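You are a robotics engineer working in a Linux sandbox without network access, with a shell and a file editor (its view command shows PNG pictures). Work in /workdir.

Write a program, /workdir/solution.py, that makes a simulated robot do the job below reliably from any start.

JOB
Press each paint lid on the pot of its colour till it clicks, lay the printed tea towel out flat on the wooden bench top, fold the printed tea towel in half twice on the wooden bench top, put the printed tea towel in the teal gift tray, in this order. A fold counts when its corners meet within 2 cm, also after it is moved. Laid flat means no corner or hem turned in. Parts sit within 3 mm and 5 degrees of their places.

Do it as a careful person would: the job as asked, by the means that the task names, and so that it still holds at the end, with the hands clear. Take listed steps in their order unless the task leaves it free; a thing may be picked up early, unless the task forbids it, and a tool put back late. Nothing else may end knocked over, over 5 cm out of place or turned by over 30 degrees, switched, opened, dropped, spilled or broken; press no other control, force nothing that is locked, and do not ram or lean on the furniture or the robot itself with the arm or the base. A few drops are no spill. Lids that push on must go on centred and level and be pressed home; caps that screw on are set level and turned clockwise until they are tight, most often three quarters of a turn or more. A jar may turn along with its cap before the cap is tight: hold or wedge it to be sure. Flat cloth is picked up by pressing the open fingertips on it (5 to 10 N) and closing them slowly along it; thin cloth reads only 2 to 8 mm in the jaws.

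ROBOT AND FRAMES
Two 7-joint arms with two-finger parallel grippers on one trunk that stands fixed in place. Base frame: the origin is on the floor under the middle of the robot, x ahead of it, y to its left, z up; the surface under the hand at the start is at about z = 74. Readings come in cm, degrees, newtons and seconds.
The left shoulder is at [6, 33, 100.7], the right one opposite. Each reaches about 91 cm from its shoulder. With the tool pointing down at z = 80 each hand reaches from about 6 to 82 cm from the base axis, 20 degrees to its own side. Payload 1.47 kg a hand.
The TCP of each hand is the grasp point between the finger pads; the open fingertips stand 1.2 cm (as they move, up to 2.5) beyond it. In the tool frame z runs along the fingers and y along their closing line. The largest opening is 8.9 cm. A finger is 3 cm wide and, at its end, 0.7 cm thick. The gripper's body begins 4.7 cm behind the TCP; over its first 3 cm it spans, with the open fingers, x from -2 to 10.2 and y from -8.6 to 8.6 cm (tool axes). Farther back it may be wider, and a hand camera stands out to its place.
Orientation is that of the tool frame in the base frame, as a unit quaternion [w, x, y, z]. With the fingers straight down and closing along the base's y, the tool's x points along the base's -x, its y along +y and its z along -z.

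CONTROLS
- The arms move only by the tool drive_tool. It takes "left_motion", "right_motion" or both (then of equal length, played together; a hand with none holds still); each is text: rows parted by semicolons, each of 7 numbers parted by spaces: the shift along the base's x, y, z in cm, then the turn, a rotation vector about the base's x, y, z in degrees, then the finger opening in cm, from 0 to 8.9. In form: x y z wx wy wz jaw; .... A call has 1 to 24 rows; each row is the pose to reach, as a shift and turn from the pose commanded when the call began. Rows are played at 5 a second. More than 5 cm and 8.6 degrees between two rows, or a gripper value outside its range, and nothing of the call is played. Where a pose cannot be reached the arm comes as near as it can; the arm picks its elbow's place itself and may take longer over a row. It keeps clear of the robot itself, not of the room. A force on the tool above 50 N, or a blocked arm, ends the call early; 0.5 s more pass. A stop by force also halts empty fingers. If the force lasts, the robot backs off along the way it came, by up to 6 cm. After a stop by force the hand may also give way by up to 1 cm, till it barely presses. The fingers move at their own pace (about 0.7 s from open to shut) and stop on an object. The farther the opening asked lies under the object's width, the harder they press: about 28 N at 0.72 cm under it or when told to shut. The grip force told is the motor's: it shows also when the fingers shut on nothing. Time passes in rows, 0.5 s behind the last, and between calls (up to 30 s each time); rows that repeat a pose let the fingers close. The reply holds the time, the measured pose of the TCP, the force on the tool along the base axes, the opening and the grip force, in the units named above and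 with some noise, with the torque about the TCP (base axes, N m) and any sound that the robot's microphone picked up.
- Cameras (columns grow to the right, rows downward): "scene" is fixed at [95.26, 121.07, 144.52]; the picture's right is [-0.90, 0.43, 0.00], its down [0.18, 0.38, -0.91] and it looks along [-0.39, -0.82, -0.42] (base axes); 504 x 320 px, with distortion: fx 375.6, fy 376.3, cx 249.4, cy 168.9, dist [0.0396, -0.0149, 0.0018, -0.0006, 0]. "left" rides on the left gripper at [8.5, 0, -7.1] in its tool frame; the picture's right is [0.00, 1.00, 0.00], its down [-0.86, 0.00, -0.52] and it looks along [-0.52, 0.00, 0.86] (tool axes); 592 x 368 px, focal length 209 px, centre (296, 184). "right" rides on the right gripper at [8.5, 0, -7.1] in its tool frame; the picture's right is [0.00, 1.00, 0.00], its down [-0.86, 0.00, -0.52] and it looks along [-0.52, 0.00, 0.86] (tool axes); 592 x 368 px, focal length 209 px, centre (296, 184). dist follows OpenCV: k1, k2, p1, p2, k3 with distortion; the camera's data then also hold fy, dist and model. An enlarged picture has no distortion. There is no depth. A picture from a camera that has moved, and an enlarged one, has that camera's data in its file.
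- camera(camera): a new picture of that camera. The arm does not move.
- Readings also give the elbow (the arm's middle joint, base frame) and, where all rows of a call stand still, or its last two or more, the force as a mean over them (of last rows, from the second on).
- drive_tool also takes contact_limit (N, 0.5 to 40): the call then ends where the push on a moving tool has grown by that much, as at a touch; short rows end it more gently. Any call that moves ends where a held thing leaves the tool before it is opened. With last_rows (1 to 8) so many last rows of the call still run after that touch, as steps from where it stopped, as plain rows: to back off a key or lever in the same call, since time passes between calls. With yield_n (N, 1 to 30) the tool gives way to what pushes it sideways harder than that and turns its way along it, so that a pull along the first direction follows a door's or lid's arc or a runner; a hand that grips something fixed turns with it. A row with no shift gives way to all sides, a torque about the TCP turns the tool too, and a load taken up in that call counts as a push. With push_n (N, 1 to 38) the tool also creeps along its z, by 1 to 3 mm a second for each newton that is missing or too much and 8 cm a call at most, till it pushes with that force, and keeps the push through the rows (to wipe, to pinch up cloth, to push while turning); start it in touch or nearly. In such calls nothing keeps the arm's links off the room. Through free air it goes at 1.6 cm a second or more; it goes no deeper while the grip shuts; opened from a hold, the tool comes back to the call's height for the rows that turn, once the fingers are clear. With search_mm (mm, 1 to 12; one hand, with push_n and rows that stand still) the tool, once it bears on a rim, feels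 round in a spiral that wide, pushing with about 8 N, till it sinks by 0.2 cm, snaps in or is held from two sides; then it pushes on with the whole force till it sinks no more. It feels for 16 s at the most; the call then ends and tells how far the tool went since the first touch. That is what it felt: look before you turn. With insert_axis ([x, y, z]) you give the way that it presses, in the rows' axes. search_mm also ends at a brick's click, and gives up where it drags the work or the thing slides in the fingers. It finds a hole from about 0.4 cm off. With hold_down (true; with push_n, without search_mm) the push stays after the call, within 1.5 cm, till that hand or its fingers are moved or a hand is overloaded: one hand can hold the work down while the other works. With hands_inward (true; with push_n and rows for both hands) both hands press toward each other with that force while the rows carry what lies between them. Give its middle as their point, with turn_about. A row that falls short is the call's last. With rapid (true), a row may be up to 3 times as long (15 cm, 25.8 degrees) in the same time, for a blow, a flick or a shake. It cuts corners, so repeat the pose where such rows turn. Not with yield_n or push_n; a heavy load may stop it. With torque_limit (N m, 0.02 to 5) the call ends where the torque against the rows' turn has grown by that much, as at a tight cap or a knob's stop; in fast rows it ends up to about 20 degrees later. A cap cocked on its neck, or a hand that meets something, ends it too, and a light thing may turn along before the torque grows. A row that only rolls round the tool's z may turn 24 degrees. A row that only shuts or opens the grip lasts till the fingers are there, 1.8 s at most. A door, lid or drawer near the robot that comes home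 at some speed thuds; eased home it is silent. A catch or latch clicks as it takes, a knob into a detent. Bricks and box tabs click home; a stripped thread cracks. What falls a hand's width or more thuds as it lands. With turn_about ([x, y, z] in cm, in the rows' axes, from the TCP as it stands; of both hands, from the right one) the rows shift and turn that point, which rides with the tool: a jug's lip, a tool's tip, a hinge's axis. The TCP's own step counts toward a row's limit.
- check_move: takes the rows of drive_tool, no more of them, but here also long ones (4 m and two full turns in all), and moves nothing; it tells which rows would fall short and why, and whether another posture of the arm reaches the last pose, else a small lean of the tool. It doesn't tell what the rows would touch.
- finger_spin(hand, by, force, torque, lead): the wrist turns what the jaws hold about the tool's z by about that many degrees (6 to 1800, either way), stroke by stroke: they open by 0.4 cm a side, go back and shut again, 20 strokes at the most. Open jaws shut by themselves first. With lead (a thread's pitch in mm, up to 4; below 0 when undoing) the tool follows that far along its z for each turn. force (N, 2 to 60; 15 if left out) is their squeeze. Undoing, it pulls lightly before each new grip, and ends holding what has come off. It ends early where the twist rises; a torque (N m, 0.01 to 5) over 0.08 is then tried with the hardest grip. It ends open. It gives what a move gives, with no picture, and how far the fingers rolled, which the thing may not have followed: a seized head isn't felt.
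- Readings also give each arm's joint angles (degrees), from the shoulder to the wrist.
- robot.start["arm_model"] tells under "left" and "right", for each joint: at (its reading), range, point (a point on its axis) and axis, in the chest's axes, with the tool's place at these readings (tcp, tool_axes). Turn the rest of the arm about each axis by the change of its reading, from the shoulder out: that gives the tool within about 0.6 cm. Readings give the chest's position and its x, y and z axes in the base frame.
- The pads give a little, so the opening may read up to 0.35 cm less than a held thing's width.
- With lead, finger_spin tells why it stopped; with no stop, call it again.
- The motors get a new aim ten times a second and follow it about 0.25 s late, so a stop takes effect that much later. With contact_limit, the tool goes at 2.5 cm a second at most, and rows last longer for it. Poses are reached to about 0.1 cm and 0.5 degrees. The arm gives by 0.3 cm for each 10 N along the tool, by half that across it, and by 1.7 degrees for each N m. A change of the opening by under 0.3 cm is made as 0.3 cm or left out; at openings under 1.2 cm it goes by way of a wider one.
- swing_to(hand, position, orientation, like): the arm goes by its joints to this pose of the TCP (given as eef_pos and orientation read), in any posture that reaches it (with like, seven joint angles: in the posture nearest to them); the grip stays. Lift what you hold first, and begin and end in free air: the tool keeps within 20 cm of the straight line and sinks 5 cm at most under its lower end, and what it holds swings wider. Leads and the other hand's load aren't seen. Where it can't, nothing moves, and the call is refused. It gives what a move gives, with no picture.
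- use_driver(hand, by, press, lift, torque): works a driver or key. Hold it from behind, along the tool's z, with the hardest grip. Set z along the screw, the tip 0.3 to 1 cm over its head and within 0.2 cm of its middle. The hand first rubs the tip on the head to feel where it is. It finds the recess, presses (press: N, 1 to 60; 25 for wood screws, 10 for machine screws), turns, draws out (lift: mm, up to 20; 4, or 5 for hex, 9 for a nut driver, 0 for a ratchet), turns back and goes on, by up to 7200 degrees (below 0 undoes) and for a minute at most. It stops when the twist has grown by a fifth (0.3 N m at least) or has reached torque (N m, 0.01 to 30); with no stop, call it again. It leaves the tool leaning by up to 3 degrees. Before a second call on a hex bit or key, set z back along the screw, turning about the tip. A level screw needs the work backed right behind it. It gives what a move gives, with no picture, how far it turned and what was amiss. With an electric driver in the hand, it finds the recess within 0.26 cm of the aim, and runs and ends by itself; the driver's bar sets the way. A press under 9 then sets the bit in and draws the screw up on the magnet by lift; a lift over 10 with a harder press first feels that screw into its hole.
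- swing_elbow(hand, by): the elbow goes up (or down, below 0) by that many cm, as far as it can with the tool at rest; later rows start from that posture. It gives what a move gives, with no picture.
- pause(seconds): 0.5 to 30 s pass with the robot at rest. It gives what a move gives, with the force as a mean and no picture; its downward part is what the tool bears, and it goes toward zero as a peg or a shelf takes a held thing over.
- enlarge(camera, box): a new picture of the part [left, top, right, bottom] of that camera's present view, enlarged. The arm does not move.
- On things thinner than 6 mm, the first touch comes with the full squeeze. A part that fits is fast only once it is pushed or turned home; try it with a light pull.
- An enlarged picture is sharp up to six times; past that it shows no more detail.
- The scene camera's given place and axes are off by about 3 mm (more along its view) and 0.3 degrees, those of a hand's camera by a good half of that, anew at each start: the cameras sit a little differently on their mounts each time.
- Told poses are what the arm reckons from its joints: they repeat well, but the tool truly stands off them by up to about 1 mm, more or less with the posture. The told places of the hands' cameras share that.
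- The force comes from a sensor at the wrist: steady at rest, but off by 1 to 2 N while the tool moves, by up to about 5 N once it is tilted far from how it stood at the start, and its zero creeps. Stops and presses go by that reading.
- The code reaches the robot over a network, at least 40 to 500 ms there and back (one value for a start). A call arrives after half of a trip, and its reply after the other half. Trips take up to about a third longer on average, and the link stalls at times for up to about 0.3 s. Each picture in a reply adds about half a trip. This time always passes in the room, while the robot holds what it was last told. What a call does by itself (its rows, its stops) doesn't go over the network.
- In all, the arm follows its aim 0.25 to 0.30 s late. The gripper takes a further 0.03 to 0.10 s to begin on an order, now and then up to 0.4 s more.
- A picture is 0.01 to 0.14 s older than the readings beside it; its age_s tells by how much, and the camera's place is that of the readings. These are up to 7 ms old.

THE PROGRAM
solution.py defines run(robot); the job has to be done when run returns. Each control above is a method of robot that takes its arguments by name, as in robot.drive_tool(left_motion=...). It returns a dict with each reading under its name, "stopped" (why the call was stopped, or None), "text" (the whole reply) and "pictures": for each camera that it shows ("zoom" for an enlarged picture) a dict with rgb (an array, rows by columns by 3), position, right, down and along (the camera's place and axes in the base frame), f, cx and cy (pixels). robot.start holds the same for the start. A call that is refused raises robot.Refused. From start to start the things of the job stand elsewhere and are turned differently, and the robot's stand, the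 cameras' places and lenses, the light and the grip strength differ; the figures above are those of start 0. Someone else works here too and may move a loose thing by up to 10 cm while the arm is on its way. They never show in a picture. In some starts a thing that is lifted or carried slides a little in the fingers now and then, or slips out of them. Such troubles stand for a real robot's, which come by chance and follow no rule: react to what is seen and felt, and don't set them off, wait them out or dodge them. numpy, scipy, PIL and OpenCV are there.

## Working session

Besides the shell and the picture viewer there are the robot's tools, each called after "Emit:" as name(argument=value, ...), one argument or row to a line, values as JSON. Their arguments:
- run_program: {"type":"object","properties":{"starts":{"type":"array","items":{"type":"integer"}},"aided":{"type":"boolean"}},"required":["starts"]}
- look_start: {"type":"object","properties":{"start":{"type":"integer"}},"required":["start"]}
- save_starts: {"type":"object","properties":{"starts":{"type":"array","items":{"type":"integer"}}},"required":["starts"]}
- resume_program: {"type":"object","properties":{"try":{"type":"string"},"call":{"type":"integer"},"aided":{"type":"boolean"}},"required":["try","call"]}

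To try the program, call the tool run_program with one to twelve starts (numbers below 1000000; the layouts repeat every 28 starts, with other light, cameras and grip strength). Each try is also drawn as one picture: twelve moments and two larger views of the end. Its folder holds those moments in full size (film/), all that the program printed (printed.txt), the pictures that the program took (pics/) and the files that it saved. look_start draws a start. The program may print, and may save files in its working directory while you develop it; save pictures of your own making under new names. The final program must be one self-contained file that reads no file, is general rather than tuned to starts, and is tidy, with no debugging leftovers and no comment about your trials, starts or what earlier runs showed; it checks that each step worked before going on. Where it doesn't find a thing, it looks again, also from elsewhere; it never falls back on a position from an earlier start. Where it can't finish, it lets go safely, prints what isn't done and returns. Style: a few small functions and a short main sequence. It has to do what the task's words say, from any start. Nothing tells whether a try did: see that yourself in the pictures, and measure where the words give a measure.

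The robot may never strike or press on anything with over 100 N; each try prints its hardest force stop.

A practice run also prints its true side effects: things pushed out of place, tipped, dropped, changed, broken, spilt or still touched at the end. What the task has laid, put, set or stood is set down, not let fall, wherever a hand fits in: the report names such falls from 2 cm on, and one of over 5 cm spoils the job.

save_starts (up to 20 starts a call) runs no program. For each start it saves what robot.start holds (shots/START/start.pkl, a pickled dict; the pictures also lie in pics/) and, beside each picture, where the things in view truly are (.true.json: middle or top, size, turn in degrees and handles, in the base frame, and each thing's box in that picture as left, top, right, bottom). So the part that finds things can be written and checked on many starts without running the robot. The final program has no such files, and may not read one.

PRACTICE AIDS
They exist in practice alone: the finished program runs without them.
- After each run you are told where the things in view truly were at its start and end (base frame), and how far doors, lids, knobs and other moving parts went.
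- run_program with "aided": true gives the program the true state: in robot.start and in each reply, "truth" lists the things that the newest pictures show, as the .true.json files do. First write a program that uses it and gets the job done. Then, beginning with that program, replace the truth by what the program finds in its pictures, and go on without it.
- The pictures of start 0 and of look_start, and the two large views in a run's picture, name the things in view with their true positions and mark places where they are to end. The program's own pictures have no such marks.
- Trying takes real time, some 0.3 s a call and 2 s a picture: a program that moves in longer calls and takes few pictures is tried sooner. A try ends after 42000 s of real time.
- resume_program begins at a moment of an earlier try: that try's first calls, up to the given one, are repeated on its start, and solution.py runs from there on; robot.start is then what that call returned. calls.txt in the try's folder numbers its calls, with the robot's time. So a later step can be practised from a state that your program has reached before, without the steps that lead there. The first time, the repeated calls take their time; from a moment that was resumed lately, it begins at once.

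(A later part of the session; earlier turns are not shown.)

```bash
cd /workdir; wc -l src/*.py | tail -50; python tools/f3.py 053 - "CORNERS 0,JUDGE,HUNG,FINAL" | sed 's/flat\([0-9]*\) z([^)]*)/flat\1/' | cut -c1-160
```

```text
   210 src/base.py
   620 src/cloth.py
   130 src/clothsee.py
    73 src/dev.py
    44 src/devcloth.py
    98 src/dry.py
    17 src/e1.py
    57 src/e10.py
   115 src/e11.py
   114 src/e12.py
   119 src/e13.py
   152 src/e14.py
   121 src/e15.py
    10 src/e16.py
    19 src/e17.py
    35 src/e18.py
     9 src/e19.py
    18 src/e2.py
   114 src/e20.py
    12 src/e21.py
    48 src/e22.py
    66 src/e23.py
    77 src/e24.py
    65 src/e25.py
    62 src/e26.py
    95 src/e27.py
   129 src/e28.py
     9 src/e29.py
   132 src/e3.py
    22 src/e30.py
   167 src/e4.py
   107 src/e5.py
    22 src/e6.py
    26 src/e7.py
   289 src/e8.py
    96 src/e9.py
    66 src/geom.py
   163 src/lids.py
    92 src/lidsee.py
  3820 total
== 616 [] 5597 s
    flat2 T0.24/0.24 F1 R( 1.3 -0.4) L( 0.4  1.2) z( 1.3  1.7  1.6  1.3)
    JUDGE  ( 0.6 -1.1  0.2) (-0.4 -0.4  0.4) (-0.1  0.9  0.1) (-0.2  0.6  0.4) xy 2.1 3d 2.1 T0.29/0.35
    JUDGED ( 0.4 -1.1  0.2) (-0.4 -0.4  0.4) ( 0.0  0.9  0.1) ( 0.0  0.5  0.4) xy 2.0 3d 2.0
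    HUNG   ( 0.8 -0.8  1.3) (-0.3  0.0  1.3) (-0.5  0.2  0.0) ( 0.2  0.6  1.4) xy 1.6 3d 2.1 T0.67/1.04
    FINAL  ( 0.2 -3.7  0.2) (-0.4 -1.6  0.3) (-0.4  3.3  0.1) ( 0.6  2.1  0.2) xy 7.0 3d 7.0
    CHECK attempt 1
    flat2 T0.24/0.24 F1 R( 0.6 -0.9) L(-0.5  0.1) z( 1.5  1.9  2.2  0.7)
    JUDGE  ( 4.8  4.0  0.7) ( 4.5  5.5  0.9) ( 4.6  5.0  1.0) (-14.0 -14.5  0.6) xy 27.2 3d 27.2 T0.99/0.64
    JUDGED ( 4.7  4.1  0.6) ( 4.5  5.5  0.9) ( 4.7  5.0  1.0) (-13.9 -14.7  0.6) xy 27.3 3d 27.3
    SETBACK gross fold 2 ['finish', 'GROSS2']
    CHECK attempt 2
    flat3 T0.29/0.19 F1 R( 0.4 -0.8) L( 0.6  1.2) z( 0.3  0.2  1.4  0.1)
    JUDGE  ( 0.1 -0.4  0.2) (-0.4  0.2  0.3) (-0.6  0.2  0.5) ( 0.8 -0.1  1.7) xy 1.4 3d 1.9 T0.35/0.24
    JUDGED ( 0.1 -0.4  0.2) (-0.3  0.2  0.3) (-0.7  0.0  0.4) ( 0.9  0.1  1.4) xy 1.6 3d 1.9
    HUNG   (-1.4 -0.2  0.0) ( 0.1 -1.3  2.9) (-0.4  0.2  2.5) ( 1.8  1.2  3.3) xy 3.5 3d 4.8 T1.09/0.83
    FINAL  (-2.4 -0.4  0.1) ( 0.2 -0.5  0.1) (-0.7 -0.0  0.1) ( 2.9  1.0  0.6) xy 5.5 3d 5.5
    CHECK attempt 3
== 618 [] 5787 s
    flat2 T0.29/0.29 F1 R( 1.4 -0.3) L(-0.3  0.2) z( 0.1  1.9  0.9  0.7)
    JUDGE  ( 1.1  3.3  0.1) ( 0.8  3.5  0.6) ( 1.8  3.0  0.7) (-3.6 -9.7  1.4) xy 13.9 3d 13.9 T1.04/0.35
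    JUDGED ( 1.0  3.3  0.1) ( 0.7  3.5  0.7) ( 1.8  3.0  0.6) (-3.6 -9.8  1.4) xy 14.0 3d 14.0
    SETBACK gross fold 2 ['finish', 'GROSS2']
    CHECK attempt 1
    flat3 T0.29/0.23 F1 R(-0.4 -0.9) L( 0.2  1.5) z( 1.0  1.1  1.2  1.0)
    JUDGE  ( 0.1 -0.1  0.1) ( 0.6  0.3  0.1) (-0.2  0.7  1.3) (-0.5 -1.0  1.8) xy 1.7 3d 2.4 T0.32/0.2
    JUDGED ( 0.0 -0.1  0.1) ( 0.6  0.4  0.1) (-0.2  0.7  1.3) (-0.5 -0.8  1.8) xy 1.6 3d 2.4
    HUNG   (-0.4 -0.8  0.1) ( 0.2 -0.8  0.0) ( 0.0  0.5  0.4) ( 0.2  1.1  2.1) xy 2.0 3d 2.8 T0.81/0.64
    FINAL  (-2.5 -0.8  0.1) ( 0.9  0.8  0.1) ( 0.6  0.8  1.1) ( 1.0 -0.7  1.0) xy 3.8 3d 3.8
    CHECK attempt 2
    flat1 Traceback (most recent call last):
== 619 [] 5357 s
    flat2 T0.24/0.28 F1 R(-0.2 -0.8) L( 1.0  0.2) z( 1.1  1.5  1.8  1.2)
    JUDGE  ( 0.7 -0.4  0.1) ( 0.9  0.2  0.1) (-2.2 -0.0  0.4) ( 0.6  0.3  1.0) xy 3.1 3d 3.1 T0.44/0.24
    JUDGED ( 0.6 -0.4  0.1) ( 0.9  0.2  0.1) (-2.2 -0.1  0.4) ( 0.6  0.3  1.0) xy 3.1 3d 3.1
    HUNG   (-0.1 -0.2  0.2) (-0.4 -0.3  0.0) (-1.4 -0.9  1.4) ( 1.8  1.3  2.8) xy 3.9 3d 4.1 T1.16/0.44
    FINAL  (-0.2 -0.2  0.2) (-0.5 -0.1  0.3) (-2.3 -1.0  0.5) ( 2.9  1.3  0.7) xy 5.7 3d 5.7
    CHECK attempt 1
    flat2 T0.32/0.24 F1 R( 0.0 -0.5) L( 1.8  1.1) z( 1.7  1.6  2.1  0.1)
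    JUDGE  ( 0.8 -0.6  0.7) ( 0.7 -0.3  0.7) (-0.2  1.0  0.2) (-1.2 -0.2  2.1) xy 2.0 3d 2.5 F0.16/0.24 T0.36/0.32
    JUDGED ( 0.7 -0.6  0.7) ( 0.6 -0.2  0.7) (-0.4  1.1  0.2) (-1.0 -0.1  2.0) xy 2.0 3d 2.2
    HUNG   ( 0.5  0.0  0.3) ( 0.3 -0.1  0.5) (-0.4 -0.8  0.0) (-0.6  0.8  1.1) xy 1.6 3d 2.0 T0.68/0.4
    FINAL  ( 0.8 -0.4  0.7) ( 0.5 -0.3  0.6) (-0.7  1.0  0.1) (-0.6 -0.1  2.0) xy 2.1 3d 2.2
    CHECK attempt 2
== 622 [] 6054 s
    flat2 T0.24/0.24 F1 R( 1.4 -0.4) L( 0.7  0.8) z( 0.1  1.5  0.6  1.3)
    JUDGE  ( 0.2  0.4  0.1) (-0.8  0.6  0.8) (-0.1  0.2  1.1) ( 0.6 -1.2  1.2) xy 2.4 3d 2.4 T0.16/0.24
    JUDGED ( 0.3  0.4  0.1) (-0.7  0.7  0.7) (-0.1  0.3  1.1) ( 0.6 -1.2  0.9) xy 2.3 3d 2.3
    HUNG   (-0.2 -0.4  0.0) (-1.2 -0.2  1.5) (-0.2  0.4  2.1) ( 1.5  0.3  5.4) xy 2.7 3d 5.7 T0.48/0.44
    FINAL  (-0.4 -1.7  0.1) (-1.3 -1.6  0.1) (-0.4  3.0  0.1) ( 2.0  0.2  0.6) xy 4.7 3d 4.7
    CHECK attempt 1
    flat2 T0.28/0.2 F1 R( 0.4 -0.8) L(-0.1 -0.2) z( 1.0  1.3  1.9  1.1)
    JUDGE  ( 0.2 -0.3  0.5) (-0.3  0.4  0.4) ( 0.2  0.7  0.5) (-0.0 -0.8  0.8) xy 1.4 3d 1.4 T0.2/0.24
    JUDGED ( 0.2 -0.4  0.2) (-0.4  0.4  0.2) ( 0.2  0.6  0.2) (-0.1 -0.5  0.6) xy 1.1 3d 1.2
    HUNG   (-0.2 -0.1  0.0) (-0.7  0.1  0.1) ( 0.0 -0.1  0.3) ( 0.9 -0.1  1.4) xy 1.6 3d 2.1 T1.08/0.48
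    FINAL  (-0.3 -1.1  0.1) (-1.1  0.2  0.2) ( 0.2  0.9  0.1) ( 1.3 -0.2  0.1) xy 2.4 3d 2.4
    CHECK attempt 2
    flat2 T0.24/0.2 F1 R( 2.1  0.1) L( 0.8  0.2) z( 1.1  1.3  2.2  0.9)
    JUDGE  ( 0.2 -1.1  0.2) (-0.6  0.2  0.3) ( 0.3  0.4  0.1) ( 0.1  0.5  0.8) xy 1.6 3d 1.7 T0.44/0.28
    JUDGED ( 0.1 -1.0  0.1) (-0.7  0.2  0.3) ( 0.4  0.4  0.1) ( 0.2  0.6  0.8) xy 1.6 3d 1.7
    HUNG   ( 0.8 -0.2  0.5) (-1.4  0.2  0.2) ( 0.2 -0.5  0.0) ( 0.5  0.5  1.4) xy 2.3 3d 2.3 T0.68/0.4
    FINAL  ( 0.8 -1.2  0.3) (-1.6  0.3  0.3) ( 0.3  1.0  0.1) ( 0.4 -0.1  0.3) xy 2.8 3d 2.8
    CHECK attempt 3
== 625 [] 6182 s
    flat2 T0.21/0.21 F1 R( 1.5 -0.1) L( 1.6  1.1) z( 0.1  0.7  1.1  1.3)
    JUDGE  ( 0.3 -0.7  0.1) (-1.4 -0.3  0.2) ( 0.0  0.7  0.1) ( 1.0  0.2  0.9) xy 2.5 3d 2.5 T0.68/0.31
    JUDGED ( 0.3 -0.7  0.1) (-1.3 -0.3  0.2) (-0.0  0.8  0.1) ( 1.1  0.3  0.9) xy 2.5 3d 2.6
    HUNG   (-0.6 -0.8  0.0) (-2.2 -0.2  0.1) ( 0.2  0.3  0.2) ( 2.6  0.7  2.2) xy 4.9 3d 5.3 T1.17/1.2
    FINAL  (-1.4 -2.9  0.1) (-2.8 -0.7  0.1) ( 0.3  1.9  0.1) ( 3.8  1.6  0.7) xy 6.9 3d 6.9
    CHECK attempt 1
    flat3 T0.23/0.81 F1 R( 1.4 -0.1) L( 0.5  0.5) z( 1.4  2.2  1.0  0.6)
    JUDGE  ( 0.7 -0.3  0.8) ( 0.1  0.5  0.6) ( 0.7  0.5  1.3) (-1.3 -0.8  2.0) xy 2.4 3d 2.5 T0.21/0.31
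    JUDGED ( 0.1 -0.2  0.6) (-0.5  0.6  0.5) ( 0.2  0.7  1.2) ( 0.3 -1.1  2.1) xy 1.9 3d 2.5
    HUNG   (-0.5 -0.5  0.3) (-1.1 -0.1  0.0) ( 0.6  0.2  0.3) ( 1.1  0.3  2.5) xy 2.2 3d 3.4 T0.75/0.65
    FINAL  ( 0.0 -0.7  0.4) (-0.9  0.3  0.2) ( 0.9  0.5  0.5) (-0.1 -0.1  1.3) xy 1.8 3d 1.8
    CHECK attempt 2
== 626 [] 5978 s
    flat2 T0.28/0.21 F1 R(-0.7  0.4) L( 0.7  1.4) z( 0.2  0.3  1.3  0.5)
    JUDGE  (-0.4 -0.1  0.1) ( 0.1 -0.6  0.2) (-0.5  0.2  0.3) ( 0.6  0.4  1.5) xy 1.1 3d 1.8 T0.48/0.55
    JUDGED (-0.4 -0.1  0.1) ( 0.1 -0.5  0.1) (-0.4  0.2  0.2) ( 0.6  0.5  1.2) xy 1.2 3d 1.6
    HUNG   (-0.4 -0.8  0.0) ( 0.0 -0.7  0.7) (-1.0 -0.0  1.4) ( 1.3  1.6  1.8) xy 2.9 3d 3.4 T0.76/1.03
    FINAL  (-0.5 -0.0  0.1) ( 0.1 -0.5  0.1) (-0.9  0.2  0.3) ( 1.4  0.2  0.9) xy 2.3 3d 2.4
    CHECK attempt 1
    flat3 T0.28/0.28 F1 R( 1.3 -0.5) L( 5.8  2.0) z( 1.0  2.1 10.6  0.9)
    SETBACK gross fold 1 ['fold_along', 'GROSS']
    CHECK attempt 2
    flat3 T0.28/0.28 F1 R(-0.1 -0.7) L( 2.1  3.2) z( 1.1  1.6  1.8  1.1)
    SETBACK gross fold 1 ['fold_along', 'GROSS']
    CHECK attempt 3
== 627 [] 5240 s
    flat2 F0.22/0.15 F0.3/0.15 T0.3/0.22 F1 R( 0.1 -0.3) L( 0.6  0.9) z( 0.7  1.7  2.2  0.3)
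    SETBACK the edge is out of shape ['finish', 'fold_across', 'turn_over', 'take_edge']
    CHECK attempt 1
    flat3 T0.3/0.3 F1 R( 1.0 -0.7) L( 0.0  1.5) z( 0.1  1.2  2.0  1.3)
    JUDGE  (-0.5 -0.8  0.1) (-1.2  0.1  0.2) ( 1.2  0.2  0.1) ( 0.5  0.6  0.6) xy 2.5 3d 2.5 T0.33/0.33
    JUDGED (-0.6 -0.8  0.1) (-1.2 -0.0  0.1) ( 1.2  0.3  0.1) ( 0.6  0.5  0.4) xy 2.5 3d 2.5
    HUNG   (-0.3 -1.5  1.2) (-1.1 -0.5  0.8) ( 1.0  0.3  0.0) ( 0.4  1.8  1.8) xy 3.4 3d 3.4 T0.52/0.41
    FINAL  (-0.4 -1.8  0.1) (-0.9 -0.8  0.3) ( 1.1  1.8  0.1) ( 0.2  0.7  0.4) xy 3.9 3d 3.9
    CHECK attempt 2
== 631 [] 5692 s
    flat2 T0.28/0.24 F1 R( 0.7 -0.2) L( 0.3  0.8) z( 1.7  1.6  1.3  1.3)
    JUDGE  ( 0.8 -0.0  1.1) ( 0.0  0.2  0.7) (-0.2  1.1  0.8) (-0.6 -1.3  0.9) xy 2.4 3d 2.4 T0.2/0.28
    JUDGED ( 0.7 -0.2  1.0) (-0.0 -0.1  0.7) (-0.0  1.2  0.7) (-0.5 -0.9  1.0) xy 2.3 3d 2.3
    HUNG   ( 0.6  0.4  0.7) ( 0.4  0.0  1.4) (-1.2 -0.2  0.0) ( 0.2 -0.3  2.8) xy 1.9 3d 3.1 T0.64/0.43
    FINAL  ( 1.2 -0.9  0.9) ( 0.6 -0.7  0.7) (-1.3  1.0  0.5) (-0.6  0.7  0.4) xy 3.1 3d 3.2
    CHECK attempt 1
    flat2 T0.24/0.24 F1 R( 0.6 -0.6) L( 0.7  0.6) z( 0.7  1.7  2.3  0.5)
    JUDGE  ( 0.6  0.3  0.2) ( 0.6  1.0  0.9) (-1.4 -1.1  0.4) ( 0.3 -0.2  1.3) xy 2.9 3d 2.9 F0.15/0.92 T0.36/1.2
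    JUDGED ( 0.5  0.4  0.2) ( 0.5  1.2  1.0) (-1.7 -1.1  0.4) ( 0.5 -0.4  1.3) xy 3.2 3d 3.2
    HUNG   (-0.6 -0.7  0.0) ( 0.0  0.5  0.4) (-0.9 -0.4  3.2) ( 1.5  0.7  3.2) xy 2.6 3d 4.1 T1.16/0.69
    FINAL  (-0.5 -0.6  0.1) (-0.0  0.4  0.2) (-1.2 -0.5  0.4) ( 1.8  0.6  0.4) xy 3.2 3d 3.2
    CHECK attempt 2
== 632 [] 6260 s
    flat2 T0.24/0.28 F1 R( 1.7 -0.0) L( 0.0  1.1) z( 1.3  1.6  0.6  0.5)
    JUDGE  ( 0.7 -0.3  0.5) (-0.7  0.1  0.4) (-0.2  1.1  0.7) ( 0.1 -0.8  2.1) xy 1.9 3d 2.4 T0.32/0.28
    JUDGED ( 0.6 -0.4  0.5) (-1.0 -0.1  0.6) (-0.1  0.7  0.7) ( 0.6 -0.2  1.4) xy 1.6 3d 1.8
    HUNG   ( 0.4 -1.1  0.0) (-1.1 -0.3  0.4) (-0.2  0.2  0.1) ( 0.8  1.1  1.7) xy 2.4 3d 2.8 T1.12/0.48
    FINAL  ( 0.8 -0.5  0.7) (-0.9 -0.1  0.4) (-0.2  0.8  0.7) ( 0.4 -0.2  1.4) xy 1.7 3d 1.8
    CHECK attempt 1
    flat5 T0.28/0.2 F1 R(-0.1 -0.2) L( 0.5  1.2) z( 0.3  0.6  0.6  0.1)
    JUDGE  ( 0.0 -0.1  0.3) ( 0.1  0.2  0.6) ( 0.0  0.2  0.9) (-0.1 -0.3  1.4) xy 0.5 3d 1.1 T0.24/0.56
    JUDGED (-0.2 -0.1  0.3) (-0.0  0.1  0.5) ( 0.1  0.1  0.8) ( 0.2 -0.1  1.4) xy 0.4 3d 1.2
    HUNG   (-0.6 -1.1  0.0) (-0.4 -1.1  0.5) ( 0.1  0.8  0.5) ( 0.8  1.6  1.1) xy 3.0 3d 3.2 T0.64/0.4
    SETBACK the towel is not to be seen ['finish', 'corner_gap', 'corner_below', 'corner', 'points']
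    CHECK attempt 2
== 634 [] 5509 s
    flat7 T0.23/0.23 F1 R( 0.2 -1.4) L( 1.0  0.3) z( 0.3  1.4  2.5  0.1)
    JUDGE  ( 0.1 -0.6  0.1) ( 0.6  0.3  0.7) (-0.4  1.1  2.8) (-0.4 -0.9  2.3) xy 2.0 3d 3.2 T0.33/0.2
    JUDGED (-0.7 -1.2  0.1) (-0.1 -0.4  0.3) ( 0.7  2.2  0.9) ( 0.2 -0.6  1.8) xy 3.8 3d 3.9
    SETBACK gross fold 2 ['finish', 'GROSS2']
    CHECK attempt 1
== 635 [] 5538 s
    flat2 T0.2/0.24 F1 R( 1.2 -1.1) L(-0.1  0.8) z( 0.1  1.9  1.2  0.5)
    T0.24/0.32 SETBACK a hand fell short ['finish', 'fold_across', 'close_view', 'carry']
    CHECK attempt 1
    flat3 T0.24/0.24 F1 R( 0.1 -0.8) L( 1.9  2.3) z( 0.1  1.5  1.9  1.2)
    JUDGE  ( 0.5 -1.6  0.1) ( 0.7 -1.0  0.2) ( 0.0  0.3  0.1) (-1.3  2.1  0.6) xy 4.1 3d 4.1 T0.24/0.28
    JUDGED ( 0.3 -1.4  0.1) ( 0.6 -0.9  0.1) ( 0.0  0.4  0.1) (-1.1  1.8  0.6) xy 3.5 3d 3.5
    SETBACK gross fold 2 ['finish', 'GROSS2']
    CHECK attempt 2
    flat2 T0.24/0.2 F1 R( 0.6 -1.2) L( 3.8  2.4) z( 0.5  0.1 10.8  2.8)
    SETBACK gross fold 1 ['fold_along', 'GROSS']
    CHECK attempt 3
== 639 [] 5474 s
    flat3 T0.17/0.23 F1 R( 0.9 -0.7) L( 2.6  1.5) z( 0.1  1.8  1.1  0.5)
    JUDGE  ( 0.8  0.5  0.1) ( 0.1  0.9  0.9) (-2.2 -0.5  0.5) ( 1.1 -0.8  1.1) xy 3.3 3d 3.4 T0.2/0.76
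    JUDGED ( 0.9  0.1  0.1) ( 0.0  0.6  0.7) (-2.4 -0.8  0.4) ( 1.5  0.0  0.9) xy 3.9 3d 3.9
    SETBACK gross fold 2 ['finish', 'GROSS2']
    CHECK attempt 1
    flat2 T0.23/0.23 F1 R(-0.6 -1.6) L( 0.7  0.6) z( 0.1  2.1  2.3  1.2)
    JUDGE  ( 0.1 -0.8  0.1) ( 0.5  0.5  0.6) ( 0.0  0.5  0.7) (-0.8 -0.3  1.1) xy 1.5 3d 1.6 T0.36/0.59
    JUDGED ( 0.1 -0.8  0.1) ( 0.4  0.5  0.6) ( 0.1  0.5  0.6) (-0.6 -0.3  0.9) xy 1.3 3d 1.4
    HUNG   (-0.8 -1.3  0.0) ( 0.4  0.6  0.7) ( 0.0  0.1  2.0) ( 0.3  0.5  3.4) xy 2.2 3d 4.0 T0.4/1.06
    FINAL  (-1.3 -2.2  0.1) (-0.3 -0.3  0.3) (-0.7  1.3  0.1) ( 2.3  1.1  0.6) xy 4.9 3d 4.9
    CHECK attempt 2
```

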